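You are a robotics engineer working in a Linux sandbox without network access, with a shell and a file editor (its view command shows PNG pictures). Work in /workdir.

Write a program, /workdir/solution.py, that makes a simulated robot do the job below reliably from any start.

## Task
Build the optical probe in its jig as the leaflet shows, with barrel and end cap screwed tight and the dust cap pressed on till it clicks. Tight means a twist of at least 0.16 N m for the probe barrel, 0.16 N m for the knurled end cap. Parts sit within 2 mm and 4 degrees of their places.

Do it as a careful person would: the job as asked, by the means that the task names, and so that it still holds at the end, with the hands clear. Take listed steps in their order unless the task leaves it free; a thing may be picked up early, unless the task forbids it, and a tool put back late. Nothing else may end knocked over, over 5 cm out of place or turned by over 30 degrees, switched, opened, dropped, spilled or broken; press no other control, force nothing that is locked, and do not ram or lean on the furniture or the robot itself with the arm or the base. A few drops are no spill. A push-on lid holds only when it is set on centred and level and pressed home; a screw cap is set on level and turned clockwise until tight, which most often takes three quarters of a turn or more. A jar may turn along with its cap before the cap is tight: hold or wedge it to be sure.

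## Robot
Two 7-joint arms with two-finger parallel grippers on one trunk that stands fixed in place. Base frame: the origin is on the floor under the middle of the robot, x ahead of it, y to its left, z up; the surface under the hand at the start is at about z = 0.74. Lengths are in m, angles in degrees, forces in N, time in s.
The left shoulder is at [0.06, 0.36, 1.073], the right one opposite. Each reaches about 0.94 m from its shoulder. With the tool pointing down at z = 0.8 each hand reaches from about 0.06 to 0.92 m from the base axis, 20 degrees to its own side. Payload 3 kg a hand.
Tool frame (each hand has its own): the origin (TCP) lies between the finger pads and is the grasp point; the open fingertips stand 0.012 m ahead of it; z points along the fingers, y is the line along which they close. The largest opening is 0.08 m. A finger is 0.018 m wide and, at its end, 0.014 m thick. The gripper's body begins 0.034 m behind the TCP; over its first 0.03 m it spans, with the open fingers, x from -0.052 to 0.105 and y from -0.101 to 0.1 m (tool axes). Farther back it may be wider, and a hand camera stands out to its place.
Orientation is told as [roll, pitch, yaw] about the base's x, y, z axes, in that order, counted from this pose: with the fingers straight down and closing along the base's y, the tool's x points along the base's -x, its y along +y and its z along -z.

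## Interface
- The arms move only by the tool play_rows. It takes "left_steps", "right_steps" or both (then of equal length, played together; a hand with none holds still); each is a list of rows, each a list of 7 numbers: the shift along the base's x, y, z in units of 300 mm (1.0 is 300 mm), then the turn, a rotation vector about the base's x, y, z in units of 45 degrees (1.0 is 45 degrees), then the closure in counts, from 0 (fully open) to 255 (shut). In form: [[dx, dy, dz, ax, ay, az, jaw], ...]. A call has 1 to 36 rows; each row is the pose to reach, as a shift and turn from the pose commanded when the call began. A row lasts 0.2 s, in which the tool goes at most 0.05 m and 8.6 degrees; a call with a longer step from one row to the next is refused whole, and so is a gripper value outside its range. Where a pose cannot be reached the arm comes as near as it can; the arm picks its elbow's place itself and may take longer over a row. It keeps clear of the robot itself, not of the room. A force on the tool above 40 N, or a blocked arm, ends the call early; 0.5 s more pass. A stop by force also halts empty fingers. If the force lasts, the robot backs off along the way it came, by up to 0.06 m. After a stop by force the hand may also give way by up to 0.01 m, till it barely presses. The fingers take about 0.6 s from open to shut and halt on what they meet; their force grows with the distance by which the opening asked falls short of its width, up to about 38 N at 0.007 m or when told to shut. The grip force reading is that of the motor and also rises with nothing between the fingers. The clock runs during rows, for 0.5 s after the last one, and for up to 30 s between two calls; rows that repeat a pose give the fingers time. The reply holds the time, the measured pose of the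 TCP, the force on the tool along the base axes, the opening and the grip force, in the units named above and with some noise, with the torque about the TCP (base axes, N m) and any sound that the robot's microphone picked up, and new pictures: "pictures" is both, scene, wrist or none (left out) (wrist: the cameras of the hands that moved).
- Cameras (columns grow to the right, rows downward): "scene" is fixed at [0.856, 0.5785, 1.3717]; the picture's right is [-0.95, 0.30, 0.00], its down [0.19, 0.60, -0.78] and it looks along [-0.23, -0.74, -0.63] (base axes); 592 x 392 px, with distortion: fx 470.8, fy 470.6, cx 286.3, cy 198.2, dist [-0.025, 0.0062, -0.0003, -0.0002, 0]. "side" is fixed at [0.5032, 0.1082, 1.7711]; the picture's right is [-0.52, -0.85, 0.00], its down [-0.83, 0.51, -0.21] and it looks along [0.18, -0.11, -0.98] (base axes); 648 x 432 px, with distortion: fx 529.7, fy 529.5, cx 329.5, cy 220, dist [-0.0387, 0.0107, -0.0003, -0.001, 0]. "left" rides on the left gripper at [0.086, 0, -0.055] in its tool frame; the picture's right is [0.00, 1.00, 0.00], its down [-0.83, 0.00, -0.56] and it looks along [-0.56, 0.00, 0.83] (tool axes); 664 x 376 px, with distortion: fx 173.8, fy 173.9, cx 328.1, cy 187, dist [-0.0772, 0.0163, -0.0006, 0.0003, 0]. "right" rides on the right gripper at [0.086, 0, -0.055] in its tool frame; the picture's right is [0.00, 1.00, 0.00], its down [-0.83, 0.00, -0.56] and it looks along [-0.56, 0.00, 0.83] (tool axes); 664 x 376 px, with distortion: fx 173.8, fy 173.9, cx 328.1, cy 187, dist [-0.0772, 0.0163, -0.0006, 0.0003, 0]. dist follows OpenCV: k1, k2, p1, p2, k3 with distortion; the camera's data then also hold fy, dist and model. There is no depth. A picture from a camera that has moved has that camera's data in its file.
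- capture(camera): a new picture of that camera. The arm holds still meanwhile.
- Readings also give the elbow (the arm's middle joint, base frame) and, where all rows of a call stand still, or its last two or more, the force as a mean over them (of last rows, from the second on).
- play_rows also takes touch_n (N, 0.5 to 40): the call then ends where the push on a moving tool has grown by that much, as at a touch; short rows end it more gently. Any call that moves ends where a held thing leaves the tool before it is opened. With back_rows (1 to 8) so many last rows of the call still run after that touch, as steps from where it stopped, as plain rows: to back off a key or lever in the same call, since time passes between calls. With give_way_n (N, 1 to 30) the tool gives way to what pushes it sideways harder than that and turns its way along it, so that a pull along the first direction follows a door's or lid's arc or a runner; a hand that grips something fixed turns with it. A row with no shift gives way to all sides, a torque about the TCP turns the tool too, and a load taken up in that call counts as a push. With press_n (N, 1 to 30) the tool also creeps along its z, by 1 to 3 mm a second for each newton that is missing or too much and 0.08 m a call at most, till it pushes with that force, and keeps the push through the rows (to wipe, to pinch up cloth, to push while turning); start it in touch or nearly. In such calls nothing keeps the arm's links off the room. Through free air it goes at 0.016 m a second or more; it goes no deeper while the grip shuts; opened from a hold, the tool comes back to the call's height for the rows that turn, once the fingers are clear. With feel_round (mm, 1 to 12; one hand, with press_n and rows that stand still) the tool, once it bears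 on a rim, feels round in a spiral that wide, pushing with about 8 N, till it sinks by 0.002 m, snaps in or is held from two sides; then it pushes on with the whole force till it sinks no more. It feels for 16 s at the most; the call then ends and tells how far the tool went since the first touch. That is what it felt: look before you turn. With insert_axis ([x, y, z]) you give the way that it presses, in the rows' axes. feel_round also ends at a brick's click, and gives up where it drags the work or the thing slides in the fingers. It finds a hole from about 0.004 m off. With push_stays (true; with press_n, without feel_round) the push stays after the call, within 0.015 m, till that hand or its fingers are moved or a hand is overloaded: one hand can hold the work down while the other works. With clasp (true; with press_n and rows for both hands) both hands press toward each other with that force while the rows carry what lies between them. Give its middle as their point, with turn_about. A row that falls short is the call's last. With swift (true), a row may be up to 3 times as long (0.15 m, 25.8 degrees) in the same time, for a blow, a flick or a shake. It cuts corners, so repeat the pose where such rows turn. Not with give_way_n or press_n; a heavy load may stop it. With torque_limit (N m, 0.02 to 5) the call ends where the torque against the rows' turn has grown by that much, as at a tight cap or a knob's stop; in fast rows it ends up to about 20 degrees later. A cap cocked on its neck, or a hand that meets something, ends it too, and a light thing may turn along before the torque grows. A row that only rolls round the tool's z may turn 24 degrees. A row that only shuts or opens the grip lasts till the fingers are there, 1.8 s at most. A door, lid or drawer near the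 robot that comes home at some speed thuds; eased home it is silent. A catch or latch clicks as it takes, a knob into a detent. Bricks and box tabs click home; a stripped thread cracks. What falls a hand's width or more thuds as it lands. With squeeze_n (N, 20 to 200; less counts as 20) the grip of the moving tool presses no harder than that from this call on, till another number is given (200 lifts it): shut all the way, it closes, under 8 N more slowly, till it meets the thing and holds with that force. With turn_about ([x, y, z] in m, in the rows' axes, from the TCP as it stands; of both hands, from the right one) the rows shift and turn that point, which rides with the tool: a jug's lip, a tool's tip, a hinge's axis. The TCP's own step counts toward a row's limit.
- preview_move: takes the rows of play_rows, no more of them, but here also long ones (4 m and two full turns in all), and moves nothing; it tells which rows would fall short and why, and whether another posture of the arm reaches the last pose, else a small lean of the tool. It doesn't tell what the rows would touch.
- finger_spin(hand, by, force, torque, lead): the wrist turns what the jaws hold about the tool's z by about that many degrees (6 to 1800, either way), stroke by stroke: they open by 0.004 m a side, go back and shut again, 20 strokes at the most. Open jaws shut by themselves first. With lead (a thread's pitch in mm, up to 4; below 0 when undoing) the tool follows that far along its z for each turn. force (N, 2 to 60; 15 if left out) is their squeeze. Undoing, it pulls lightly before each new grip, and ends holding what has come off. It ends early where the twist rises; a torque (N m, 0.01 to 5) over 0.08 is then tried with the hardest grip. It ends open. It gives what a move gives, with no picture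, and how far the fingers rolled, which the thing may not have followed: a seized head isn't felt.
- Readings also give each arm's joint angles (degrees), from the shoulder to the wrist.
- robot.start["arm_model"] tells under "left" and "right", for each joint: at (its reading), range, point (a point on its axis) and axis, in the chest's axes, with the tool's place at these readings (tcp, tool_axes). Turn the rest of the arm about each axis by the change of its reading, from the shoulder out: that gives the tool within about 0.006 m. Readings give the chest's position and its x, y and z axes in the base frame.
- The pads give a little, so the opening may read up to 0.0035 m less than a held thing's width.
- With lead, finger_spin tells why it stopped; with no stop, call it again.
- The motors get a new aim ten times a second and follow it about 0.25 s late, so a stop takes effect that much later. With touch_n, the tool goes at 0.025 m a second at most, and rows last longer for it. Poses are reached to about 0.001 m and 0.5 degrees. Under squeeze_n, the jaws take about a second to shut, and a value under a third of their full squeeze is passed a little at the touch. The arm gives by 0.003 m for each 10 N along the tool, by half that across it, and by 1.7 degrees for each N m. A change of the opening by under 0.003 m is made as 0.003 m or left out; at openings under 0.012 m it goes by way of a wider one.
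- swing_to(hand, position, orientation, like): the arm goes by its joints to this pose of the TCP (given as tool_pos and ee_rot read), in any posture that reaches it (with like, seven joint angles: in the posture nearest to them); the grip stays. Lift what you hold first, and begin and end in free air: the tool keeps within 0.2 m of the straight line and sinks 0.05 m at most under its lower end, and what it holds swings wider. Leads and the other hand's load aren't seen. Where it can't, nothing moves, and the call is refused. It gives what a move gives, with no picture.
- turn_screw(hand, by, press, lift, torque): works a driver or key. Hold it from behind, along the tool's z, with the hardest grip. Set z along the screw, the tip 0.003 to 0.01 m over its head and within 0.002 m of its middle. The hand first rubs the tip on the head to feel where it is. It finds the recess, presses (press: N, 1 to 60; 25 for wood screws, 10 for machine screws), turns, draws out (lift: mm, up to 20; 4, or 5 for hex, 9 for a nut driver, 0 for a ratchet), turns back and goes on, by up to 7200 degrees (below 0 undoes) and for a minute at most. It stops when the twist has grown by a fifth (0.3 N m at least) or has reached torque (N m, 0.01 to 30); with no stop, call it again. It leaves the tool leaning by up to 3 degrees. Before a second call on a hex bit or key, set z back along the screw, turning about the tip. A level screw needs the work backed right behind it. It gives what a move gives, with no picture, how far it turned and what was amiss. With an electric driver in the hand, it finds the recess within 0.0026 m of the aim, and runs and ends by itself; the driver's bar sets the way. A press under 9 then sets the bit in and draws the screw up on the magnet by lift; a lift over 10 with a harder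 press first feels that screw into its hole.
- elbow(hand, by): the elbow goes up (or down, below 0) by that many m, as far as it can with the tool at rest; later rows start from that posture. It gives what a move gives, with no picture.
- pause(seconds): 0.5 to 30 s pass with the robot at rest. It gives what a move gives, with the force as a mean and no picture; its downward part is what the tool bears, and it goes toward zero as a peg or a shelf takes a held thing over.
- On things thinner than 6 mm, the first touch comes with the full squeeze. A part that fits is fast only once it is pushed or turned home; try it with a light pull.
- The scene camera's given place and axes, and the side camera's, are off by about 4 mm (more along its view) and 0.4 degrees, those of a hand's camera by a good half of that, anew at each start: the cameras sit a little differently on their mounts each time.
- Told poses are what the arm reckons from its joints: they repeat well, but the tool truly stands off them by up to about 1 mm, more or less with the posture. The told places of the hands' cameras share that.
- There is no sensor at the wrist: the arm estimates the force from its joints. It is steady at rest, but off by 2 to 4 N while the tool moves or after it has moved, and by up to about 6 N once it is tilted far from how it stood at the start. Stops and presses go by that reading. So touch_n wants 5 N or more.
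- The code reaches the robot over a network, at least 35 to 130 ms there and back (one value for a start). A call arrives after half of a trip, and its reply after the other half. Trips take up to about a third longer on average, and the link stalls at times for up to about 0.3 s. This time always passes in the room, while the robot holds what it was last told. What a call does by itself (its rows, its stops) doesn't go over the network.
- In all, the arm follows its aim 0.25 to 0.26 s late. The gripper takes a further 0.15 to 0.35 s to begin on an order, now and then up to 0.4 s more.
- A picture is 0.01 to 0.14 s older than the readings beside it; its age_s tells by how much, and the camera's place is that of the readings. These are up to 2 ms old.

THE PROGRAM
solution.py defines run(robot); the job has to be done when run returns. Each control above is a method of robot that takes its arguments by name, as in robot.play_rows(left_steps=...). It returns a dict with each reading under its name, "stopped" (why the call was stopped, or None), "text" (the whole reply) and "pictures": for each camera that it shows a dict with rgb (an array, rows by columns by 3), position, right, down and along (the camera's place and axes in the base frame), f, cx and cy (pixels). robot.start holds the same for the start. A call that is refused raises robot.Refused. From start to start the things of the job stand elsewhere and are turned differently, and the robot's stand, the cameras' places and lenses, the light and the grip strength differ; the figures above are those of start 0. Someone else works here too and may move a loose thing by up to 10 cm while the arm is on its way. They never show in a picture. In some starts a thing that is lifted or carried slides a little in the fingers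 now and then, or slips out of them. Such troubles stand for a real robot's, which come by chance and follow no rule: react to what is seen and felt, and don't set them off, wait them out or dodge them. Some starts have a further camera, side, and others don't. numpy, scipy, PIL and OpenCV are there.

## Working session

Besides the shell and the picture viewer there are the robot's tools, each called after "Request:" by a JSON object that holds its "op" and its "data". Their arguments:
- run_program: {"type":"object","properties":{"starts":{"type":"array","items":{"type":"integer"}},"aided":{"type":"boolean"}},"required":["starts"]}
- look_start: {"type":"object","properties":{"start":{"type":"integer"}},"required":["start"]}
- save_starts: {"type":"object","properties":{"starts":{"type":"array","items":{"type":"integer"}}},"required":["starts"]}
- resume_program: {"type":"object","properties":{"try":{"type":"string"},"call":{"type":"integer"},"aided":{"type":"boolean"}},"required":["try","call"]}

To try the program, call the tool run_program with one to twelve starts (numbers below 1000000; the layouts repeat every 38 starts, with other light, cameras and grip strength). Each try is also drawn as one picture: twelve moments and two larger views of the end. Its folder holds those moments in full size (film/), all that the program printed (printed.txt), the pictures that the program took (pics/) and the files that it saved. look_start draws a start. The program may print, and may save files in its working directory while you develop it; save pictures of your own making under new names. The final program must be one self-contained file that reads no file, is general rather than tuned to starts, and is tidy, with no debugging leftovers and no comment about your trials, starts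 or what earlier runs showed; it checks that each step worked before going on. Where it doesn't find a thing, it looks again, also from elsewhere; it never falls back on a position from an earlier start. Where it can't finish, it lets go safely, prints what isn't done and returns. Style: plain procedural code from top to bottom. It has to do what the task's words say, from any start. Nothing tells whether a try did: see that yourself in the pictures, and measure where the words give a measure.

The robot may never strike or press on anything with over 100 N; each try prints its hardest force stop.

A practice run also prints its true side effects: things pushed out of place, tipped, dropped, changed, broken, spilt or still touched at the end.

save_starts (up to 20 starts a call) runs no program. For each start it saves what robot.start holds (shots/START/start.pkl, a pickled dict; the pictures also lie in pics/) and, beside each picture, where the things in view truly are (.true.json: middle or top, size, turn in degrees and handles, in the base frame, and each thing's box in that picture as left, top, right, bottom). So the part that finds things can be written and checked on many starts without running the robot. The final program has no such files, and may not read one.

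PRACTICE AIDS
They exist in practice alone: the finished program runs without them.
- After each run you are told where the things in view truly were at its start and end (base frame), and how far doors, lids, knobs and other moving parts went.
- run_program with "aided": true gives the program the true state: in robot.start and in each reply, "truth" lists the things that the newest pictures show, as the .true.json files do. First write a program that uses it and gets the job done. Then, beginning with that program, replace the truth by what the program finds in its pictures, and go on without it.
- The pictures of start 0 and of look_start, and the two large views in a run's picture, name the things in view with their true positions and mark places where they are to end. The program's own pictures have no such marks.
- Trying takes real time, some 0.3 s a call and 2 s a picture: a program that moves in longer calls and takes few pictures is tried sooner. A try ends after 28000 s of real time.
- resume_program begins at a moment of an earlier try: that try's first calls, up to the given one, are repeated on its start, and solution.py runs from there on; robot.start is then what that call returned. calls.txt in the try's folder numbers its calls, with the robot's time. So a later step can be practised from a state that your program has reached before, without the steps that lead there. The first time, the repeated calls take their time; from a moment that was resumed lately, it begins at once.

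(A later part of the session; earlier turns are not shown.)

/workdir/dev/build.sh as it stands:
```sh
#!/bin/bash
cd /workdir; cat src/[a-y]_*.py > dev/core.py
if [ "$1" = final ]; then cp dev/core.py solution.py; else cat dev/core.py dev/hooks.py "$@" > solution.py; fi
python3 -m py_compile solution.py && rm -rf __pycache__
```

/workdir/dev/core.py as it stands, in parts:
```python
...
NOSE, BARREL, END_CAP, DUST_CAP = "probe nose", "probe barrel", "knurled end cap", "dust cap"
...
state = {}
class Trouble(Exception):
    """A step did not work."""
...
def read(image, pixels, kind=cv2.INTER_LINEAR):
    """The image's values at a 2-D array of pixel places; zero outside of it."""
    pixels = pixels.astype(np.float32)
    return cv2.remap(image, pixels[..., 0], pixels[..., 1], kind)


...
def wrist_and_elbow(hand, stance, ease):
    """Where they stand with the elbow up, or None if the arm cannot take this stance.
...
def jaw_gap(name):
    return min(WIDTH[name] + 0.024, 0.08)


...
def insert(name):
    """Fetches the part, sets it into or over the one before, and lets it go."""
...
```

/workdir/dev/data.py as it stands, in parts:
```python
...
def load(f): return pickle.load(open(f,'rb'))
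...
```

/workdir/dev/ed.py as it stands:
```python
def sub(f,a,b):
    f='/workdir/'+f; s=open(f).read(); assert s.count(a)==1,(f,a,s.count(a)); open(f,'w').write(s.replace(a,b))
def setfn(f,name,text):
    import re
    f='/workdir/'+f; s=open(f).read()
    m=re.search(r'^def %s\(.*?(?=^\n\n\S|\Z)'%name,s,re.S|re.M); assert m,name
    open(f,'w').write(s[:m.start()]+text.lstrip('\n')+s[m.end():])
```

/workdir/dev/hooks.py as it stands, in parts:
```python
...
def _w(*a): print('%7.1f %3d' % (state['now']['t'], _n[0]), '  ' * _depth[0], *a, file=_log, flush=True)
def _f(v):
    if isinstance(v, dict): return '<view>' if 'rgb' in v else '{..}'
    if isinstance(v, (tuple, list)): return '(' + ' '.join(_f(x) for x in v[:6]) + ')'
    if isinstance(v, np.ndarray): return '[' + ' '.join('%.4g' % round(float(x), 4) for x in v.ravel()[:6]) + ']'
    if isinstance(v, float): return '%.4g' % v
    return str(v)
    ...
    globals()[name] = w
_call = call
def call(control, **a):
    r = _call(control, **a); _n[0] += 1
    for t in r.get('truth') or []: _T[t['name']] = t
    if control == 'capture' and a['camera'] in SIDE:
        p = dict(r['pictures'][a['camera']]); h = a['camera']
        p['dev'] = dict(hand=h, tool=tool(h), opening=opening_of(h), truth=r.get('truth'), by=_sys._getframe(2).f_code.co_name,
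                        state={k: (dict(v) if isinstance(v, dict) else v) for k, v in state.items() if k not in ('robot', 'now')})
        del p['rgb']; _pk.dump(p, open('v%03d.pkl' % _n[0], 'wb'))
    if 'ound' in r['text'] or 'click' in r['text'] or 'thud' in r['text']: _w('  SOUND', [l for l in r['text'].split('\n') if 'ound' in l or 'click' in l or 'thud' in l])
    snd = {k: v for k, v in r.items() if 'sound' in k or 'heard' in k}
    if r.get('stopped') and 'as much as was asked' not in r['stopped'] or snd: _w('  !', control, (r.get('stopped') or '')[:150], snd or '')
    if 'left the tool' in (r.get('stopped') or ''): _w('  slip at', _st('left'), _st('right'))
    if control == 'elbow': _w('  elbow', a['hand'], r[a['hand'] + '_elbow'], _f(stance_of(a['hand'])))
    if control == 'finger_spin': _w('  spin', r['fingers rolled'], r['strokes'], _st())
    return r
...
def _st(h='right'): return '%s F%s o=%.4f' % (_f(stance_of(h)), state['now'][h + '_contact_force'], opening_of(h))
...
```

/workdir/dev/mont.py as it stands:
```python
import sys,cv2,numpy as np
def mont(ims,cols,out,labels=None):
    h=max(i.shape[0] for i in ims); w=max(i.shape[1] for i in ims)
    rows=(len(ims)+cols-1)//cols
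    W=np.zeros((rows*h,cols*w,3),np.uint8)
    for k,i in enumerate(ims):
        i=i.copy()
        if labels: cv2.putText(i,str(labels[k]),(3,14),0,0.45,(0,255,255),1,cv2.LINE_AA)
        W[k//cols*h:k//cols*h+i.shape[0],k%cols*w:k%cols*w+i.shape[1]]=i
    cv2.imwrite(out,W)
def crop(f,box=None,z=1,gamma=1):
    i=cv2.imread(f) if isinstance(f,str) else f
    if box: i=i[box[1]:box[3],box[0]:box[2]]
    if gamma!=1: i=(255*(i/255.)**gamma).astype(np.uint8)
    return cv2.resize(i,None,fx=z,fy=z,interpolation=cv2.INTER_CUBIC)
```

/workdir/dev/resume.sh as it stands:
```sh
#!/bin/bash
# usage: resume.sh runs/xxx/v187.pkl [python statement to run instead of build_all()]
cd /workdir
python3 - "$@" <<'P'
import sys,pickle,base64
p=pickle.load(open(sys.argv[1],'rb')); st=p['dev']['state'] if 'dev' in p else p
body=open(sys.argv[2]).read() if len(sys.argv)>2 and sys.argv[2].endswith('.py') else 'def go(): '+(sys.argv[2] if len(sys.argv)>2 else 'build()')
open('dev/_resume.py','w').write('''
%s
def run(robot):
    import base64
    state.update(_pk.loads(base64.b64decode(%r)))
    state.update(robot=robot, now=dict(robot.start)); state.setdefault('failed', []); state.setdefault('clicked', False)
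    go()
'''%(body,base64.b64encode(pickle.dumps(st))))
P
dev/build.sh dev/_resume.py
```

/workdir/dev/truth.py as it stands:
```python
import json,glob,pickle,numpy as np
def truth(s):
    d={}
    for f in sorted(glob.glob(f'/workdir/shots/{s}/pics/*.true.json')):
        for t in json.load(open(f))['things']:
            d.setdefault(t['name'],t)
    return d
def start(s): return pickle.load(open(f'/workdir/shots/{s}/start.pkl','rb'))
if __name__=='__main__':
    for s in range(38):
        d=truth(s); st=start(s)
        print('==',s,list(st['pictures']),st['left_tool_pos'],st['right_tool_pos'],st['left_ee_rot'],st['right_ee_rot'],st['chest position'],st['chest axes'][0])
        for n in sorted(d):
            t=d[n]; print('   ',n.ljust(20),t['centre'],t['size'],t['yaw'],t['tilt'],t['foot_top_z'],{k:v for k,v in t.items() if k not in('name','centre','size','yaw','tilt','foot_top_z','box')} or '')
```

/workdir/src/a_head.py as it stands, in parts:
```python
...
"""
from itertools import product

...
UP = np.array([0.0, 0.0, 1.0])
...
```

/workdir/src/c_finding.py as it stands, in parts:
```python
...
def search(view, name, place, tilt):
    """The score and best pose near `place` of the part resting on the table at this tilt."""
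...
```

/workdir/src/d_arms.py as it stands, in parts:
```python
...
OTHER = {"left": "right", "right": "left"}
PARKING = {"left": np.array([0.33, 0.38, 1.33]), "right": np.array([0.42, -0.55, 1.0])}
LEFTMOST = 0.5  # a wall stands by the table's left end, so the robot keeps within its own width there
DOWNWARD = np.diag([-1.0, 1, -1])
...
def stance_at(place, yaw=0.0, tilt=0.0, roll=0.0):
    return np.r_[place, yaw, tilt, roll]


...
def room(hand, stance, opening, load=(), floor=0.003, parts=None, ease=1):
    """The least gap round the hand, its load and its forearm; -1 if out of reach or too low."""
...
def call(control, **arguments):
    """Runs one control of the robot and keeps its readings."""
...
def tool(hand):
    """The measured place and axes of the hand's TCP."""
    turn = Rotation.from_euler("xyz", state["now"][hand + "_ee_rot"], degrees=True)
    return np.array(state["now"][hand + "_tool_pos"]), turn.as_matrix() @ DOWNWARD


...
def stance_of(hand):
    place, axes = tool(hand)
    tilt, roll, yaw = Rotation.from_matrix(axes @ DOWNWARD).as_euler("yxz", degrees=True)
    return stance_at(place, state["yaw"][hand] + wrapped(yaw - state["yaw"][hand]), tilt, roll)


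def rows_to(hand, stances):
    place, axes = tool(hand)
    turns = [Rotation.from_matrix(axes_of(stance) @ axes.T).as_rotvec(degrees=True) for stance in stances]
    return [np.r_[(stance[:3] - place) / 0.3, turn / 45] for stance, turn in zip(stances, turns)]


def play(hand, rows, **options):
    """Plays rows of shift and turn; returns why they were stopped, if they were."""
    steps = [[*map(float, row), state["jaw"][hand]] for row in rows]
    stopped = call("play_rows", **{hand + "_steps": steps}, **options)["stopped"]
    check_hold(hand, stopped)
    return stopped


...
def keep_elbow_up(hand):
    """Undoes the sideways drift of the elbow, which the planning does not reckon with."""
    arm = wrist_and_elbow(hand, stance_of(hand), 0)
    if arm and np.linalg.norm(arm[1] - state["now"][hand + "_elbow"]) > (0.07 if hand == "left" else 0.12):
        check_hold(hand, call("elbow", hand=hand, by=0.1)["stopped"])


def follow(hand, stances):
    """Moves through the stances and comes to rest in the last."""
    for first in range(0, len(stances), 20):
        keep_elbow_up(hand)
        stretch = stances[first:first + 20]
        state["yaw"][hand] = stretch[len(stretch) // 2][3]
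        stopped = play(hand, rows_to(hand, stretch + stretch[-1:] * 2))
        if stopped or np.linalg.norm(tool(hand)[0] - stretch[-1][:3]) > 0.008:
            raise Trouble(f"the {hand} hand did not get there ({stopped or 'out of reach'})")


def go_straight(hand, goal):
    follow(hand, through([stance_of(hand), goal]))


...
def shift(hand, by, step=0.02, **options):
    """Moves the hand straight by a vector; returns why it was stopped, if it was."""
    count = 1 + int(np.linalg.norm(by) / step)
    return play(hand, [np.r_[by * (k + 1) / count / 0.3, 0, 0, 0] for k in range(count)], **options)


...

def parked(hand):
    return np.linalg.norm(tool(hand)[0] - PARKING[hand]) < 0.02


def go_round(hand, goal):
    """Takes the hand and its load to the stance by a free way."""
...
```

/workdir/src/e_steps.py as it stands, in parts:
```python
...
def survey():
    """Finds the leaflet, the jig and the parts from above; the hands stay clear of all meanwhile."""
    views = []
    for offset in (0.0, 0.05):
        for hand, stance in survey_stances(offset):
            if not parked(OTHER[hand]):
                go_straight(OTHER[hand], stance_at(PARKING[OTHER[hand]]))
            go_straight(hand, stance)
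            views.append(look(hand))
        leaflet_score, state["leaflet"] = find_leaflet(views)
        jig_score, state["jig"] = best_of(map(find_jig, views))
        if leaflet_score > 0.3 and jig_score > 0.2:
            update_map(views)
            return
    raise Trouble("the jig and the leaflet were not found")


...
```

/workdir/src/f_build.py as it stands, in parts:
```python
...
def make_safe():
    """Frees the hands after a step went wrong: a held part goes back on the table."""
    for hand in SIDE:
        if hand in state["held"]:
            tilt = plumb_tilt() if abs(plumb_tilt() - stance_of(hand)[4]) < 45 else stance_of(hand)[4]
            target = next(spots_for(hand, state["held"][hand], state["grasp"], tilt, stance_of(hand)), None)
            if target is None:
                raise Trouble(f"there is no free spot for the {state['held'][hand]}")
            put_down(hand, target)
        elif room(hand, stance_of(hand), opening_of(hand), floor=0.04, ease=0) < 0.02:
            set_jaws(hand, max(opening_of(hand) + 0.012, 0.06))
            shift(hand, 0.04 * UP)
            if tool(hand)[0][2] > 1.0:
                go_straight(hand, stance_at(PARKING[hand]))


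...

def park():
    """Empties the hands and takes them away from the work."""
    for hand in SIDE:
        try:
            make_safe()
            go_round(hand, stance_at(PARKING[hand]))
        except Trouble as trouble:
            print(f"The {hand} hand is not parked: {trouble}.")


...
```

```bash
cd /workdir && d=$(ls -d runs/*_start37 | tail -1); head -c 2500 $d/log.txt; ls $d/pics $d/film; cat $d/printed.txt
```

```text
  109.3   0  [0.5401 0.07 0.819 -1.266 -20 0.094] F[0.6, -1.6, -2.6] o=0.0654 [0.2088, 0.2069, 1.3201] [54.6, 27.0, -22.9, 134.6, -14.2, 3.7, 48.1]
  109.3   0  ['[0.527 0.0894 0.8509 -1.187 -18.75 0.0881]', '[0.4876 0.1475 0.9467 -0.9493 -15 0.0705]', '[0.4482 0.2056 1.043 -0.712 -11.25 0.0529]', '[0.4088 0.2638 1.138 -0.4747 -7.5 0.0352]', '[0.3694 0.3219 1.234 -0.2373 -3.75 0.0176]', '[0.33 0.38 1.33 0 0 0]']
  112.0   1    ! play_rows stopped in row 11 (left hand): the arm was blocked (forearm on something outside); the commanded pose is now the measured one 
  112.0   1  t: 112.0
left_tool_pos: [0.4225, 0.241, 1.103]
left_ee_rot: [-0.2, -9.1, -1.0]
left_contact_force: [-0.3, -1.2, 0.1]
left_moment: [0.02, 0.14, 0.05]
left_opening: 0.0654
left_gripper_force: 0.1
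left_joint angles: [47.1, -40.1, -24.8, 149.8, -22.4, 60.8, 35.3]
left_elbow: [-0.0139, 0.4909, 1.363]
right_tool_pos: [0.4203, -0.5502, 0.9991]
right_ee_rot: [0.5, 0.1, -0.2]
right_contact_force: [0.2, 0.0, 0.2]
right_moment: [-0.11, -0.08, 0.02]
right_opening: 0.08
right_gripper_force: 0.1
right_joint angles: [-32.9, -18.7, 5.0, 149.9, 2.6, 49.0, -29.6]
right_elbow: [0.0439, -0.3409, 1.3989]
left joints allow a turn about the tool's z of: [280.0, -150.0]
the left forearm leant on something, up to 45 N
chest position: [0.0001, -0.0005, 1.073]
chest axes: [[1.0, 0.0, -0.0002], [0.0, 1.0, 0.0006], [0.0002, -0.0006, 1.0]]
stops so far: 1
stopped in row 11 (left hand): the arm was blocked (forearm on something outside); the commanded pose is now the measured one
  112.0   1  [0.4225 0.241 1.103 -1.032 -9.1 -0.1975] F[-0.3, -1.2, 0.1] o=0.0654 [-0.0139, 0.4909, 1.363] [47.1, -40.1, -24.8, 149.8, -22.4, 60.8, 35.3]
runs/043_start37/film:
00_0s.png
01_8s.png
02_22s.png
03_46s.png
04_53s.png
05_58s.png
06_73s.png
07_82s.png
08_88s.png
09_97s.png
10_112s.png
11_112s.png

runs/043_start37/pics:
065_left.json
065_left.png
065_scene.json
065_scene.png
```

```bash
cd /workdir && python3 - <<'P'
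import sys; sys.path.insert(0,'dev')
from ed import *
sub('src/d_arms.py','''(0.07 if hand == "left" else 0.12)''','''(0.04 if hand == "left" else 0.12)''')
sub('src/d_arms.py','''    """Moves through the stances and comes to rest in the last."""
    for first in range(0, len(stances), 20):
        keep_elbow_up(hand)
        stretch = stances[first:first + 20]
''','''    """Moves through the stances and comes to rest in the last; the arm by the wall minds its elbow more often."""
    count = 20 if hand == "right" else 8 if hand in state["held"] else 3
    for first in range(0, len(stances), count):
        keep_elbow_up(hand)
        stretch = stances[first:first + count]
''')
sub('dev/hooks.py','''    if control == 'elbow': _w('  elbow', a['hand'], r[a['hand'] + '_elbow'], _f(stance_of(a['hand'])))
''','''    if 'leant' in r['text']: _w('  LEANT', [l for l in r['text'].split('\\n') if 'leant' in l])
    if r.get('left_elbow', [0, 0])[1] > ELBOW_LOG and ('left_steps' in a or a.get('hand') == 'left'): _w('  ELBOW', control, r['left_elbow'], _f(stance_of('left')))
''')
sub('dev/hooks.py','_call = call\n','_call = call; ELBOW_LOG = 0.42\n')
P
cat > dev/go.py <<'P'
ELBOW_LOG=0
def go():
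    state['held'].clear(); state['jaw']['left']=50
    go_round('left', stance_at(PARKING['left']))
    for st in [(0.45,0.0,0.85,-40,0,0),(0.5,0.33,0.83,60,0,0),(0.75,0.1,0.85,-90,30,0),(0.42,0.2,0.85,-120,-30,0)]:
        _w('to', st, room('left',np.array(st),0.064))
        try:
            go_round('left', np.array(st)); _w('back'); go_round('left', stance_at(PARKING['left']))
        except Trouble as t: _w(t)
P
dev/resume.sh runs/041_start37/s052.pkl dev/go.py
```

```text
(no output)
```

Request:
{"op": "resume_program", "data": {"try": "041_start37", "call": 51, "aided": true}}

```text
start 37: the program crashed; ended at 116 s after 5 calls; force stops 0; side effects: none; picture: runs/044_start37/film.png
truly, at the start (base frame, m): probe nose middle [0.845, 0.083, 0.764], turned 95.0 degrees; blue lens cell middle [0.754, -0.176, 0.751], turned 108.0 degrees; spacer tube middle [0.55, -0.288, 0.753], turned -23.0 degrees; red aperture stop middle [0.572, -0.461, 0.749], turned 61.0 degrees; green lens cell middle [0.616, 0.103, 0.75], turned -19.0 degrees; black baffle ring middle [0.787, -0.514, 0.749], turned 16.0 degrees; purple filter cell middle [0.718, -0.076, 0.749], turned 101.0 degrees; pressure ring middle [0.78, -0.285, 0.749], turned 14.0 degrees; probe barrel middle [0.5, -0.091, 0.765], turned 113.0 degrees; knurled end cap middle [0.469, -0.276, 0.757], turned 54.0 degrees; dust cap middle [0.577, 0.012, 0.75], turned -163.0 degrees; probe leaflet middle [0.956, -0.26, 0.873], turned -90.0 degrees
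truly, at the end (base frame, m): probe nose middle [0.543, 0.07, 0.764], turned 99.0 degrees; blue lens cell middle [0.754, -0.176, 0.751], turned 108.0 degrees; spacer tube middle [0.55, -0.288, 0.753], turned -23.0 degrees; red aperture stop middle [0.572, -0.461, 0.749], turned 61.0 degrees; green lens cell middle [0.616, 0.103, 0.75], turned -19.0 degrees; black baffle ring middle [0.787, -0.514, 0.749], turned 16.0 degrees; purple filter cell middle [0.718, -0.076, 0.749], turned 101.0 degrees; pressure ring middle [0.78, -0.285, 0.749], turned 14.0 degrees; probe barrel middle [0.5, -0.091, 0.765], turned 113.0 degrees; knurled end cap middle [0.469, -0.276, 0.757], turned 54.0 degrees; dust cap middle [0.577, 0.012, 0.75], turned -163.0 degrees
Traceback (most recent call last):
  File "solution.py", line 1489, in run
    go()
    ~~^^
  File "solution.py", line 1478, in go
    go_round('left', stance_at(PARKING['left']))
    ~~~~~~~~^^^^^^^^^^^^^^^^^^^^^^^^^^^^^^^^^^^^
  File "solution.py", line 801, in go_round
    follow(hand, stances)
    ~~~~~~^^^^^^^^^^^^^^^
  File "solution.py", line 751, in follow
    raise Trouble(f"the {hand} hand did not get there ({stopped or 'out of reach'})")
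<run_path>.Trouble: the left hand did not get there (stopped in row 5 (left hand): the arm was blocked (forearm on something outside); the commanded pose is now the measured one)
```

```bash
cd /workdir && d=$(ls -d runs/*_start37 | tail -1); python3 - $d <<'P'
import sys,re
for l in open(sys.argv[1]+'/log.txt'):
    m=re.search(r'ELBOW (\w)\w* \[(\S+), (\S+), (\S+)\]',l)
    print('%s(%.2f,%.2f)'%(m[1],float(m[2]),float(m[3])),end=' ') if m else print('\n'+l.strip()[:150],end=' ')
P
```

```text
e(0.21,0.21) p(0.14,0.31) p(0.06,0.42) e(0.06,0.42) 
115.5   5    ! play_rows stopped in row 5 (left hand): the arm was blocked (forearm on something outside); the commanded pose is now the measured one 
115.5   5    LEANT ['the left forearm leant on something, up to 24 N'] p(-0.01,0.49) 
```

```bash
cd /workdir && python3 - <<'P'
import sys; sys.path.insert(0,'dev')
from ed import *
sub('src/d_arms.py','''(0.04 if hand == "left" else 0.12)''','''(0.07 if hand == "left" else 0.12)''')
setfn('src/d_arms.py','follow','''def step_through(hand, stances):
    """Moves through the stances and comes to rest in the last."""
    for first in range(0, len(stances), 20):
        keep_elbow_up(hand)
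        stretch = stances[first:first + 20]
        state["yaw"][hand] = stretch[len(stretch) // 2][3]
        stopped = play(hand, rows_to(hand, stretch + stretch[-1:] * 2))
        if stopped or np.linalg.norm(tool(hand)[0] - stretch[-1][:3]) > 0.008:
            raise Trouble(f"the {hand} hand did not get there ({stopped or 'out of reach'})")


def follow(hand, stances):
    """Goes this way; the left arm swings up to its parking by its joints, which keeps its elbow off the wall."""
    if hand == "right" or stances[-1][2] < PARKING[hand][2]:
        step_through(hand, stances)
    elif not parked(hand):
        step_through(hand, [stance for stance in stances if stance[2] < 1.02])
        call("swing_to", hand=hand, position=PARKING[hand].tolist(), orientation=[0, 0, 0], like=FOLDED)
        state["yaw"][hand] = 0
        if not parked(hand):
            raise Trouble("the left hand did not get to its parking")
''')
sub('src/d_arms.py','''def parked(hand):
    return np.linalg.norm(tool(hand)[0] - PARKING[hand]) < 0.02


''','')
sub('src/d_arms.py','''def step_through(''','''def parked(hand):
    return np.linalg.norm(tool(hand)[0] - PARKING[hand]) < 0.02


def step_through(''')
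sub('src/d_arms.py','''LEFTMOST =''','''FOLDED = [0, -30, 0, 120, 0, 90, 0]  # the parked left arm's joints
LEFTMOST =''')
sub('dev/hooks.py','''r['left_elbow'], _f(stance_of('left')))''','''r['left_elbow'], r['left_joint angles'], _f(stance_of('left')))''')
P
cat > dev/go.py <<'P'
ELBOW_LOG=0
def go():
    state['held'].clear(); state['jaw']['left']=50
    go_round('left', stance_at(PARKING['left']))
    for st in [(0.45,0.0,0.85,-40,0,0),(0.5,0.33,0.85,60,0,0),(0.75,0.1,0.87,-90,30,0),(0.42,0.2,0.87,-120,-30,0),(0.6,0.3,0.87,-170,0,0),(0.4,0.1,0.87,-20,50,0),(0.85,0.2,0.85,0,-20,0)]:
        _w('to', st, '%.3f' % room('left',np.array(st),0.064))
        try:
            go_round('left', np.array(st)); _w('back'); go_round('left', stance_at(PARKING['left']))
        except Trouble as t: _w(t)
    _w(state['now']['left_joint angles'], _st('left'))
P
dev/resume.sh runs/041_start37/s052.pkl dev/go.py; cat > dev/elb.py <<'P'
import sys,re
for l in open(sys.argv[1]+'/log.txt'):
    m=re.search(r'ELBOW (\w)\w* \[(\S+), (\S+), (\S+)\] \[(\S+),',l)
    print('%s(%.2f,%.2f j%s)'%(m[1],float(m[2]),float(m[3]),m[5]),end=' ') if m else print('\n'+l.strip()[:250],end=' ')
P
```

```text
(no output)
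```

Request:
{"op": "resume_program", "data": {"try": "041_start37", "call": 51, "aided": true}}

```text
start 37: the program ran to its end; ended at 178 s after 24 calls; force stops 0; side effects: none; picture: runs/045_start37/film.png
truly, at the start (base frame, m): probe nose middle [0.845, 0.083, 0.764], turned 95.0 degrees; blue lens cell middle [0.754, -0.176, 0.751], turned 108.0 degrees; spacer tube middle [0.55, -0.288, 0.753], turned -23.0 degrees; red aperture stop middle [0.572, -0.461, 0.749], turned 61.0 degrees; green lens cell middle [0.616, 0.103, 0.75], turned -19.0 degrees; black baffle ring middle [0.787, -0.514, 0.749], turned 16.0 degrees; purple filter cell middle [0.718, -0.076, 0.749], turned 101.0 degrees; pressure ring middle [0.78, -0.285, 0.749], turned 14.0 degrees; probe barrel middle [0.5, -0.091, 0.765], turned 113.0 degrees; knurled end cap middle [0.469, -0.276, 0.757], turned 54.0 degrees; dust cap middle [0.577, 0.012, 0.75], turned -163.0 degrees; probe leaflet middle [0.956, -0.26, 0.873], turned -90.0 degrees
truly, at the end (base frame, m): probe nose middle [0.543, 0.07, 0.764], turned 99.0 degrees; blue lens cell middle [0.754, -0.176, 0.751], turned 108.0 degrees; spacer tube middle [0.55, -0.288, 0.753], turned -23.0 degrees; red aperture stop middle [0.572, -0.461, 0.749], turned 61.0 degrees; green lens cell middle [0.616, 0.103, 0.75], turned -19.0 degrees; black baffle ring middle [0.787, -0.514, 0.749], turned 16.0 degrees; purple filter cell middle [0.718, -0.076, 0.749], turned 101.0 degrees; pressure ring middle [0.78, -0.285, 0.749], turned 14.0 degrees; probe barrel middle [0.5, -0.091, 0.765], turned 113.0 degrees; knurled end cap middle [0.469, -0.276, 0.757], turned 54.0 degrees; dust cap middle [0.577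, 0.012, 0.75], turned -163.0 degrees
```

```bash
cd /workdir && python3 dev/elb.py $(ls -d runs/*_start37 | tail -1)
```

```text
p(0.06,0.42 j50.5) s(-0.10,0.34 j-5.7) 
113.9   2  to (0.45, 0.0, 0.85, -40, 0, 0) 0.059 p(0.23,0.28 j14.2) 
118.1   3  back p(0.03,0.32 j6.7) s(-0.10,0.35 j-4.1) 
122.3   5  to (0.5, 0.33, 0.85, 60, 0, 0) 0.182 p(0.18,0.37 j-17.0) 
126.1   6  back p(0.02,0.32 j-14.5) s(-0.11,0.34 j-5.6) 
130.0   8  to (0.75, 0.1, 0.87, -90, 30, 0) 0.091 p(0.35,0.23 j22.3) 
134.6   9  back p(0.25,0.30 j11.4) s(-0.11,0.35 j-4.3) 
139.3  11  to (0.42, 0.2, 0.87, -120, -30, 0) 0.128 p(0.15,0.32 j67.5) 
143.7  12  back p(-0.03,0.47 j35.2) s(-0.10,0.34 j-5.8) 
148.1  14  to (0.6, 0.3, 0.87, -170, 0, 0) 0.159 p(0.17,0.34 j26.8) p(0.23,0.31 j22.3) 
154.7  16  back p(0.09,0.38 j24.3) s(-0.10,0.34 j-6.2) 
160.3  18  to (0.4, 0.1, 0.87, -20, 50, 0) 0.085 p(0.27,0.29 j10.8) 
164.1  19  back p(0.11,0.33 j3.8) s(-0.10,0.34 j-6.1) 
168.6  21  to (0.85, 0.2, 0.85, 0, -20, 0) 0.145 p(0.36,0.31 j6.9) 
173.6  22  back p(0.21,0.35 j-1.7) s(-0.10,0.35 j-4.7) 
178.3  24  [-4.7, -45.1, 0.2, 119.6, 0.3, 105.2, -4.3] [0.3302 0.3799 1.33 0.1995 -0.3 -0.1] F[0.5, -2.1, -0.6] o=0.0654 
```

```bash
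cd /workdir && python3 - <<'P'
import sys; sys.path.insert(0,'dev')
from ed import *
import re
s=open('src/d_arms.py').read()
s=re.sub(r'def follow\(hand, stances\):.*?\n\n\n','',s,flags=re.S).replace('def step_through(','def follow(')
s=s.replace('''def parked(hand):
    return np.linalg.norm(tool(hand)[0] - PARKING[hand]) < 0.02


''','')
open('src/d_arms.py','w').write(s)
setfn('src/d_arms.py','travel','''def parked(hand):
    return np.linalg.norm(tool(hand)[0] - PARKING[hand]) < 0.02


def park(hand):
    """Takes the hand out of the way; the left arm swings there by its joints, which keeps its elbow off the wall."""
    goal = stance_at(PARKING[hand])
    if hand == "left" and not parked(hand):
        shift(hand, max(0.98 - tool(hand)[0][2], 0) * UP, 0.04)
        with suppress(Trouble):
            call("swing_to", hand=hand, position=PARKING[hand].tolist(), orientation=[0, 0, 0], like=FOLDED)
            state["yaw"][hand] = 0
    if parked(hand):
        return
    if "jig" in state and tool(hand)[0][2] < 1.0:
        go_round(hand, goal)
    else:
        go_straight(hand, goal)


def travel(hand, goal):
    park(OTHER[hand])
    go_round(hand, goal)
''')
sub('src/d_arms.py','[0, -30, 0, 120, 0, 90, 0]','[0, -45, 0, 120, 0, 105, 0]')
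sub('src/a_head.py','from itertools import product','from contextlib import suppress\nfrom itertools import product')
sub('src/e_steps.py','''            if not parked(OTHER[hand]):
                go_straight(OTHER[hand], stance_at(PARKING[OTHER[hand]]))
''','''            park(OTHER[hand])
''')
sub('src/f_build.py','''                go_straight(hand, stance_at(PARKING[hand]))''','''                park(hand)''')
sub('src/f_build.py','''def park():
    """Empties the hands and takes them away from the work."""''','''def clear_hands():
    """Empties the hands and takes them away from the work."""''')
sub('src/f_build.py','''            go_round(hand, stance_at(PARKING[hand]))''','''            park(hand)''')
sub('src/f_build.py','''        park()''','''        clear_hands()''')
P
sed -i "s/go_round('left', stance_at(PARKING\['left'\]))/park('left')/g" dev/go.py; grep -n "PARKING" src/*.py | cut -c1-140; dev/resume.sh runs/041_start37/s052.pkl dev/go.py
```

```text
src/d_arms.py:6:PARKING = {"left": np.array([0.33, 0.38, 1.33]), "right": np.array([0.42, -0.55, 1.0])}
src/d_arms.py:81:    if arm is None or arm[0][2] < TABLE + 0.11 or np.linalg.norm(arm[0] - PARKING[OTHER[hand]]) < 0.23 + 0.02 * ease:
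src/d_arms.py:227:    return np.linalg.norm(tool(hand)[0] - PARKING[hand]) < 0.02
src/d_arms.py:232:    goal = stance_at(PARKING[hand])
src/d_arms.py:236:            call("swing_to", hand=hand, position=PARKING[hand].tolist(), orientation=[0, 0, 0], like=FOLDED)
```

Request:
{"op": "resume_program", "data": {"try": "041_start37", "call": 51, "aided": true}}

```text
start 37: the program ran to its end; ended at 179 s after 24 calls; force stops 0; side effects: none; picture: runs/046_start37/film.png
truly, at the start (base frame, m): probe nose middle [0.845, 0.083, 0.764], turned 95.0 degrees; blue lens cell middle [0.754, -0.176, 0.751], turned 108.0 degrees; spacer tube middle [0.55, -0.288, 0.753], turned -23.0 degrees; red aperture stop middle [0.572, -0.461, 0.749], turned 61.0 degrees; green lens cell middle [0.616, 0.103, 0.75], turned -19.0 degrees; black baffle ring middle [0.787, -0.514, 0.749], turned 16.0 degrees; purple filter cell middle [0.718, -0.076, 0.749], turned 101.0 degrees; pressure ring middle [0.78, -0.285, 0.749], turned 14.0 degrees; probe barrel middle [0.5, -0.091, 0.765], turned 113.0 degrees; knurled end cap middle [0.469, -0.276, 0.757], turned 54.0 degrees; dust cap middle [0.577, 0.012, 0.75], turned -163.0 degrees; probe leaflet middle [0.956, -0.26, 0.873], turned -90.0 degrees
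truly, at the end (base frame, m): probe nose middle [0.543, 0.07, 0.764], turned 99.0 degrees; blue lens cell middle [0.754, -0.176, 0.751], turned 108.0 degrees; spacer tube middle [0.55, -0.288, 0.753], turned -23.0 degrees; red aperture stop middle [0.572, -0.461, 0.749], turned 61.0 degrees; green lens cell middle [0.616, 0.103, 0.75], turned -19.0 degrees; black baffle ring middle [0.787, -0.514, 0.749], turned 16.0 degrees; purple filter cell middle [0.718, -0.076, 0.749], turned 101.0 degrees; pressure ring middle [0.78, -0.285, 0.749], turned 14.0 degrees; probe barrel middle [0.5, -0.091, 0.765], turned 113.0 degrees; knurled end cap middle [0.469, -0.276, 0.757], turned 54.0 degrees; dust cap middle [0.577, 0.012, 0.75], turned -163.0 degrees
```

```bash
cd /workdir && python3 dev/elb.py $(ls -d runs/*_start37 | tail -1)
```

```text
p(0.14,0.30 j58.5) s(-0.11,0.36 j-0.5) 
113.4   2  to (0.45, 0.0, 0.85, -40, 0, 0) 0.059 p(0.22,0.27 j18.9) 
117.7   3  back p(0.14,0.30 j15.3) s(-0.11,0.36 j-0.4) 
121.9   5  to (0.5, 0.33, 0.85, 60, 0, 0) 0.182 p(0.18,0.36 j-12.7) 
126.4   6  back p(0.08,0.34 j-12.1) s(-0.11,0.36 j0.2) 
129.9   8  to (0.75, 0.1, 0.87, -90, 30, 0) 0.091 p(0.34,0.22 j24.5) 
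134.6   9  back p(0.33,0.22 j25.2) s(-0.11,0.37 j0.5) 
139.2  11  to (0.42, 0.2, 0.87, -120, -30, 0) 0.128 p(0.15,0.30 j81.8) 
143.6  12  back p(0.09,0.46 j67.0) s(-0.11,0.36 j-0.1) 
148.8  14  to (0.6, 0.3, 0.87, -170, 0, 0) 0.159 p(0.17,0.33 j33.3) p(0.23,0.31 j27.7) 
156.2  16  back p(0.17,0.34 j28.7) s(-0.11,0.36 j-0.7) 
161.9  18  to (0.4, 0.1, 0.87, -20, 50, 0) 0.085 p(0.27,0.28 j15.3) 
165.7  19  back p(0.22,0.29 j14.0) s(-0.10,0.37 j0.6) 
169.4  21  to (0.85, 0.2, 0.85, 0, -20, 0) 0.145 p(0.36,0.30 j10.1) 
174.2  22  back p(0.33,0.31 j9.6) s(-0.11,0.36 j0.4) 
178.8  24  [0.4, -45.3, -2.4, 119.5, -1.8, 105.4, -1.8] [0.3294 0.3808 1.33 -0.0997 -0.2 0.1] F[-0.9, -2.8, -0.6] o=0.0654 
```

```bash
cd /workdir && python3 - <<'P'
import sys; sys.path.insert(0,'dev')
from ed import *
sub('src/d_arms.py','''        shift(hand, max(0.98 - tool(hand)[0][2], 0) * UP, 0.04)
''','''        x, _, z = tool(hand)[0]
        shift(hand, max((0.98 if x > 0.55 else 0.92) - z, 0) * UP, 0.04)
''')
P
python3 - <<'P'
import sys; sys.path.insert(0,'/workdir/dev')
from data import *
import pickle
st=pickle.load(open('/workdir/shots/37/start.pkl','rb')); m=st['arm_model']['left']
print({k:(v if k!='joints' else [(j['at'],j['range']) for j in v]) for k,v in m.items()} if isinstance(m,dict) else m)
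P
grep -E "ELBOW play" runs/046_start37/log.txt | cut -c14-200
```

```text
{'at': [11.99, 10.1, 6.83, 102.19, -1.29, 67.74, 19.23], 'range': [[-164.0, 164.0], [-99.0, 99.0], [-164.0, 164.0], [6.0, 174.0], [-164.0, 164.0], [-33.0, 179.0], [-209.0, 119.0]], 'point': [[0.06, 0.36, 0.0], [0.06, 0.36, 0.0], [0.1142, 0.3485, 0.3111], [0.1911, 0.3221, 0.2967], [0.5568, 0.1967, 0.2279], [0.5568, 0.1967, 0.2279], [0.64, 0.1677, 0.121]], 'axis': [[0.0, 0.0, -1.0], [0.2077, 0.9782, 0.0], [-0.1716, 0.0364, -0.9845], [0.3209, 0.9469, -0.0209], [-0.8742, 0.3046, 0.3781], [0.329, 0.9443, -0.0001], [-0.0006, 0.0003, 1.0]], 'slides': [False, False, False, False, False, False, False], 'tcp': [0.6401, 0.1677, 0.021], 'tool_axes': [[-1.0, -0.0004, -0.0006], [-0.0004, 1.0, -0.0003], [0.0006, -0.0003, -1.0]]}
  ELBOW play_rows [0.1401, 0.2999, 1.384] [58.5, 3.5, -26.8, 134.7, -19.4, 26.2, 47.0] [0.54 0.0701 0.9803 -1.366 -19.9 0.094]
  ELBOW play_rows [0.22, 0.271, 1.343] [18.9, 20.1, 22.8, 130.9, -14.9, 31.4, 13.3] [0.4502 -0 0.8495 -39.9 0.1 0]
  ELBOW play_rows [0.1419, 0.2979, 1.3829] [15.3, 4.1, 27.6, 128.4, -2.6, 48.0, 4.6] [0.4505 0.0001 0.9802 -39.9 0 0]
  ELBOW play_rows [0.1831, 0.3649, 1.376] [-12.7, 7.7, 15.6, 149.0, -5.5, 23.4, 67.9] [0.5001 0.3307 0.8506 60.1 -0.3 -0.3]
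  ELBOW play_rows [0.08, 0.3413, 1.3981] [-12.1, -11.4, 16.1, 145.8, 4.3, 44.8, 60.7] [0.5001 0.3304 0.9802 60 -0.3 -0.3]
  ELBOW play_rows [0.342, 0.2232, 1.163] [24.5, 59.4, 5.3, 55.8, -31.4, 82.0, -53.0] [0.7494 0.1003 0.8693 -90.05 30.4 -0.0863]
  ELBOW play_rows [0.3299, 0.2241, 1.1959] [25.2, 53.2, 5.3, 50.9, -30.4, 91.8, -57.8] [0.7495 0.1002 0.981 -90.15 30.2 -0.0864]
  ELBOW play_rows [0.1451, 0.3009, 1.3828] [81.8, 6.8, -65.7, 149.0, 49.5, 49.0, -144.4] [0.4205 0.1994 0.8696 -120 -29.9 -0.2601]
  ELBOW play_rows [0.091, 0.4571, 1.3829] [67.0, -22.8, -53.6, 149.7, 13.4, 52.5, -112.4] [0.4205 0.1995 0.9802 -120.2 -29.7 -0.1737]
  ELBOW play_rows [0.169, 0.334, 1.3802] [33.3, 5.8, -27.6, 135.1, 3.9, 39.5, -145.1] [0.5658 0.3103 0.9309 -147.9 0.3 0]
  ELBOW play_rows [0.228, 0.3051, 1.3469] [27.7, 18.7, -20.9, 128.6, 11.5, 34.5, -171.6] [0.5998 0.3005 0.8688 -169.8 -0.1 -0.1]
  ELBOW play_rows [0.1699, 0.3359, 1.379] [28.7, 5.9, -22.6, 125.8, 2.9, 48.8, -165.5] [0.5997 0.3004 0.9809 -169.8 0 -0.1]
  ELBOW play_rows [0.2651, 0.2769, 1.3141] [15.3, 28.4, 18.6, 114.1, 3.1, 87.3, 14.1] [0.3998 0.0998 0.8701 -20.18 49.8 0.0645]
  ELBOW play_rows [0.217, 0.2919, 1.3511] [14.0, 17.5, 19.9, 111.7, 6.0, 100.0, 14.0] [0.4002 0.1001 0.9801 -20 49.6 0]
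  ELBOW play_rows [0.3591, 0.3041, 1.193] [10.1, 53.9, 2.2, 75.2, -11.0, 31.7, 19.5] [0.8498 0.2001 0.849 0.0687 -20.1 0.1878]
  ELBOW play_rows [0.3299, 0.3091, 1.2487] [9.6, 42.8, 3.4, 74.6, -9.5, 43.4, 17.5] [0.8501 0.2001 0.9809 0.0687 -20.1 0.1878]
```

```bash
cd /workdir && python3 - <<'P'
import sys; sys.path.insert(0,'/workdir/dev')
from data import *
import pickle,re
st=pickle.load(open('/workdir/shots/37/start.pkl','rb')); m=st['arm_model']['left']
def fk(q):
    p=np.array(m['tcp']); e=np.array(m['point'][3])
    for k in range(6,-1,-1):
        R=Rotation.from_rotvec(np.array(m['axis'][k])*(q[k]-m['at'][k]),degrees=True)
        p=R.apply(p-m['point'][k])+m['point'][k]
        if k<3: e=R.apply(e-m['point'][k])+m['point'][k]
    return p+[0,0,1.073],e
for l in open('runs/046_start37/log.txt'):
    g=re.search(r'ELBOW play_rows \[.*?\] (\[.*?\])',l)
    if not g: continue
    q=np.array(eval(g[1])); P=[fk(q+(np.array(FOLDED)-q)*t) for t in np.linspace(0,1,21)]
    T=np.array([p for p,_ in P]); E=np.array([e for _,e in P])
    print(T[0].round(2),'d10%',((T[2]-T[0])*1000).round(),'d25%',((T[5]-T[0])*1000).round(),'sink %.0f'%(1000*(T[0,2]-T[:,2].min())),'max tcp y %.2f x %.2f elbow y %.2f'%(T[:,1].max(),T[:,0].max(),E[:,1].max()))
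P
```

```text
[0.54 0.07 0.98] d10% [11. 36. 36.] d25% [15. 93. 93.] sink 0 max tcp y 0.36 x 0.56 elbow y 0.40
[ 0.45 -0.    0.85] d10% [36. 39. 50.] d25% [ 70. 102. 130.] sink 0 max tcp y 0.36 x 0.53 elbow y 0.36
[ 0.45 -0.    0.98] d10% [21. 39. 38.] d25% [37. 99. 97.] sink 0 max tcp y 0.36 x 0.49 elbow y 0.36
[0.5  0.33 0.85] d10% [15. 10. 44.] d25% [ 25.  20. 117.] sink 0 max tcp y 0.36 x 0.52 elbow y 0.36
[0.5  0.33 0.98] d10% [ 1.  2. 36.] d25% [-5.  5. 91.] sink 0 max tcp y 0.36 x 0.50 elbow y 0.36
[0.75 0.1  0.87] d10% [-3. 31. 81.] d25% [-29.  84. 194.] sink 0 max tcp y 0.36 x 0.75 elbow y 0.36
[0.75 0.1  0.98] d10% [-11.  33.  68.] d25% [-47.  87. 159.] sink 0 max tcp y 0.36 x 0.75 elbow y 0.36
[0.42 0.2  0.87] d10% [  7. -16.  33.] d25% [ 20. -20.  98.] sink 0 max tcp y 0.36 x 0.45 elbow y 0.42
[0.42 0.2  0.98] d10% [11. 13. 36.] d25% [20. 40. 93.] sink 0 max tcp y 0.36 x 0.44 elbow y 0.47
[0.57 0.31 0.93] d10% [-3. -1. 41.] d25% [-14.   4. 105.] sink 0 max tcp y 0.36 x 0.57 elbow y 0.39
[0.6  0.3  0.87] d10% [-1. -4. 50.] d25% [-12.  -3. 129.] sink 0 max tcp y 0.36 x 0.60 elbow y 0.38
[0.6  0.3  0.98] d10% [-10.   4.  40.] d25% [-32.  13. 101.] sink 0 max tcp y 0.36 x 0.60 elbow y 0.38
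[0.4  0.1  0.87] d10% [28. 23. 50.] d25% [ 55.  62. 128.] sink 0 max tcp y 0.36 x 0.46 elbow y 0.36
[0.4  0.1  0.98] d10% [17. 24. 38.] d25% [33. 64. 97.] sink 0 max tcp y 0.36 x 0.44 elbow y 0.36
[0.85 0.2  0.85] d10% [-11.  23.  79.] d25% [-51.  57. 191.] sink 0 max tcp y 0.36 x 0.85 elbow y 0.36
[0.85 0.2  0.98] d10% [-25.  23.  63.] d25% [-79.  57. 149.] sink 0 max tcp y 0.36 x 0.85 elbow y 0.36
```

```bash
cd /workdir && sed -n 296,302p runs/041_start126/calls.txt; cat > dev/go.py <<'P'
def go():
    state['jaw']['right']=int(round(255*(1-jaw_gap(BARREL)/0.08)))
    _w(_st(), state['now']['right_elbow'])
    goal=np.array([0.6574,0.0016,0.7665,-53.58,20,0])
    _w({k:v[0].round(3) for k,v in state['loose'].items()}, room('right',goal,0.072), wrist_and_elbow('right',goal,1))
    by=(0.7665-tool('right')[0][2])*UP
    r=call('play_rows', right_steps=[[0,0,float(by[2])*(k+1)/11/0.3,0,0,0,state['jaw']['right']] for k in range(11)], touch_n=9, pictures='both')
    _w(r['text'])
    call('capture',camera='scene')
P
dev/resume.sh runs/041_start126/s300.pkl dev/go.py
```

```text
296 489.0 s capture
297 492.4 s play_rows
298 493.9 s play_rows
299 494.0 s capture
300 497.1 s play_rows
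301 498.3 s play_rows
302 499.4 s play_rows
```

Request:
{"op": "resume_program", "data": {"try": "041_start126", "call": 299, "aided": true}}

```text
start 126: the program ran to its end; ended at 497 s after 2 calls; force stops 0; side effects: op dust is still touched; picture: runs/047_start126/film.png
truly, at the start (base frame, m): probe nose middle [0.643, 0.037, 0.764], turned 101.0 degrees; blue lens cell middle [0.724, -0.296, 0.751], turned -175.0 degrees; spacer tube middle [0.639, -0.158, 0.753], turned -102.0 degrees; red aperture stop middle [0.606, -0.379, 0.749], turned 132.0 degrees; green lens cell middle [0.492, -0.054, 0.75], turned -137.0 degrees; black baffle ring middle [0.843, -0.151, 0.749], turned -97.0 degrees; purple filter cell middle [0.627, 0.126, 0.749], turned -21.0 degrees; pressure ring middle [0.544, -0.138, 0.749], turned 140.0 degrees; probe barrel middle [0.818, -0.042, 0.765], turned -5.0 degrees; knurled end cap middle [0.794, -0.268, 0.757], turned 172.0 degrees; dust cap middle [0.642, -0.02, 0.75], turned 63.0 degrees
truly, at the end (base frame, m): probe nose middle [0.71, -0.15, 0.776], turned 90.0 degrees; blue lens cell middle [0.711, -0.15, 0.806], turned -180.0 degrees; spacer tube middle [0.711, -0.15, 0.824], turned -90.0 degrees; red aperture stop middle [0.711, -0.15, 0.84], turned 135.0 degrees; green lens cell middle [0.711, -0.15, 0.853], turned -142.0 degrees; black baffle ring middle [0.711, -0.15, 0.867], turned -97.0 degrees; purple filter cell middle [0.711, -0.151, 0.879], turned -16.0 degrees; pressure ring middle [0.711, -0.151, 0.892], turned 146.0 degrees; probe barrel middle [0.628, 0.04, 0.765], turned -144.0 degrees; knurled end cap middle [0.794, -0.268, 0.757], turned 172.0 degrees; dust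 cap middle [0.634, -0.028, 0.75], turned 58.0 degrees; probe leaflet middle [1.013, -0.185, 0.873], turned -88.0 degrees
```

```bash
cd /workdir && d=$(ls -d runs/*_start126 | tail -1); grep -v "^left\|^chest" $d/log.txt | head -c 2500; ls $d/pics | tail -6
```

```text
  494.0   0  [0.6574 0.0015 0.8169 -53.37 19.7 -0.0941] F[0.8, 0.3, -0.5] o=0.0722 [0.3199, -0.2359, 1.227]
  494.0   0  {'knurled end cap': array([ 0.795, -0.268,  0.74 ]), 'probe barrel': array([0.595, 0.087, 0.766])} 0.007188792307958046 (array([ 0.6154, -0.0788,  0.9723]), array([ 0.3292, -0.224 ,  1.1993]))
  497.0   1  t: 497.0
right_tool_pos: [0.6583, 0.0015, 0.7738]
right_ee_rot: [-0.3, 19.7, -53.5]
right_contact_force: [0.1, 0.1, 1.0]
right_moment: [-0.12, 0.31, 0.21]
right_opening: 0.0722
right_gripper_force: 0.0
right_joint angles: [24.4, 52.2, 3.9, 84.2, 21.6, 49.5, 65.4]
right_elbow: [0.3309, -0.2311, 1.2021]
right joints allow a turn about the tool's z of: [60.0, -310.0]
stopped in row 11 (right hand): the force on the tool changed by as much as was asked; the commanded pose now lies on the row's line, as far along as the tool got
340_right.json
340_right.png
340_scene.json
340_scene.png
341_scene.json
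341_scene.png
```

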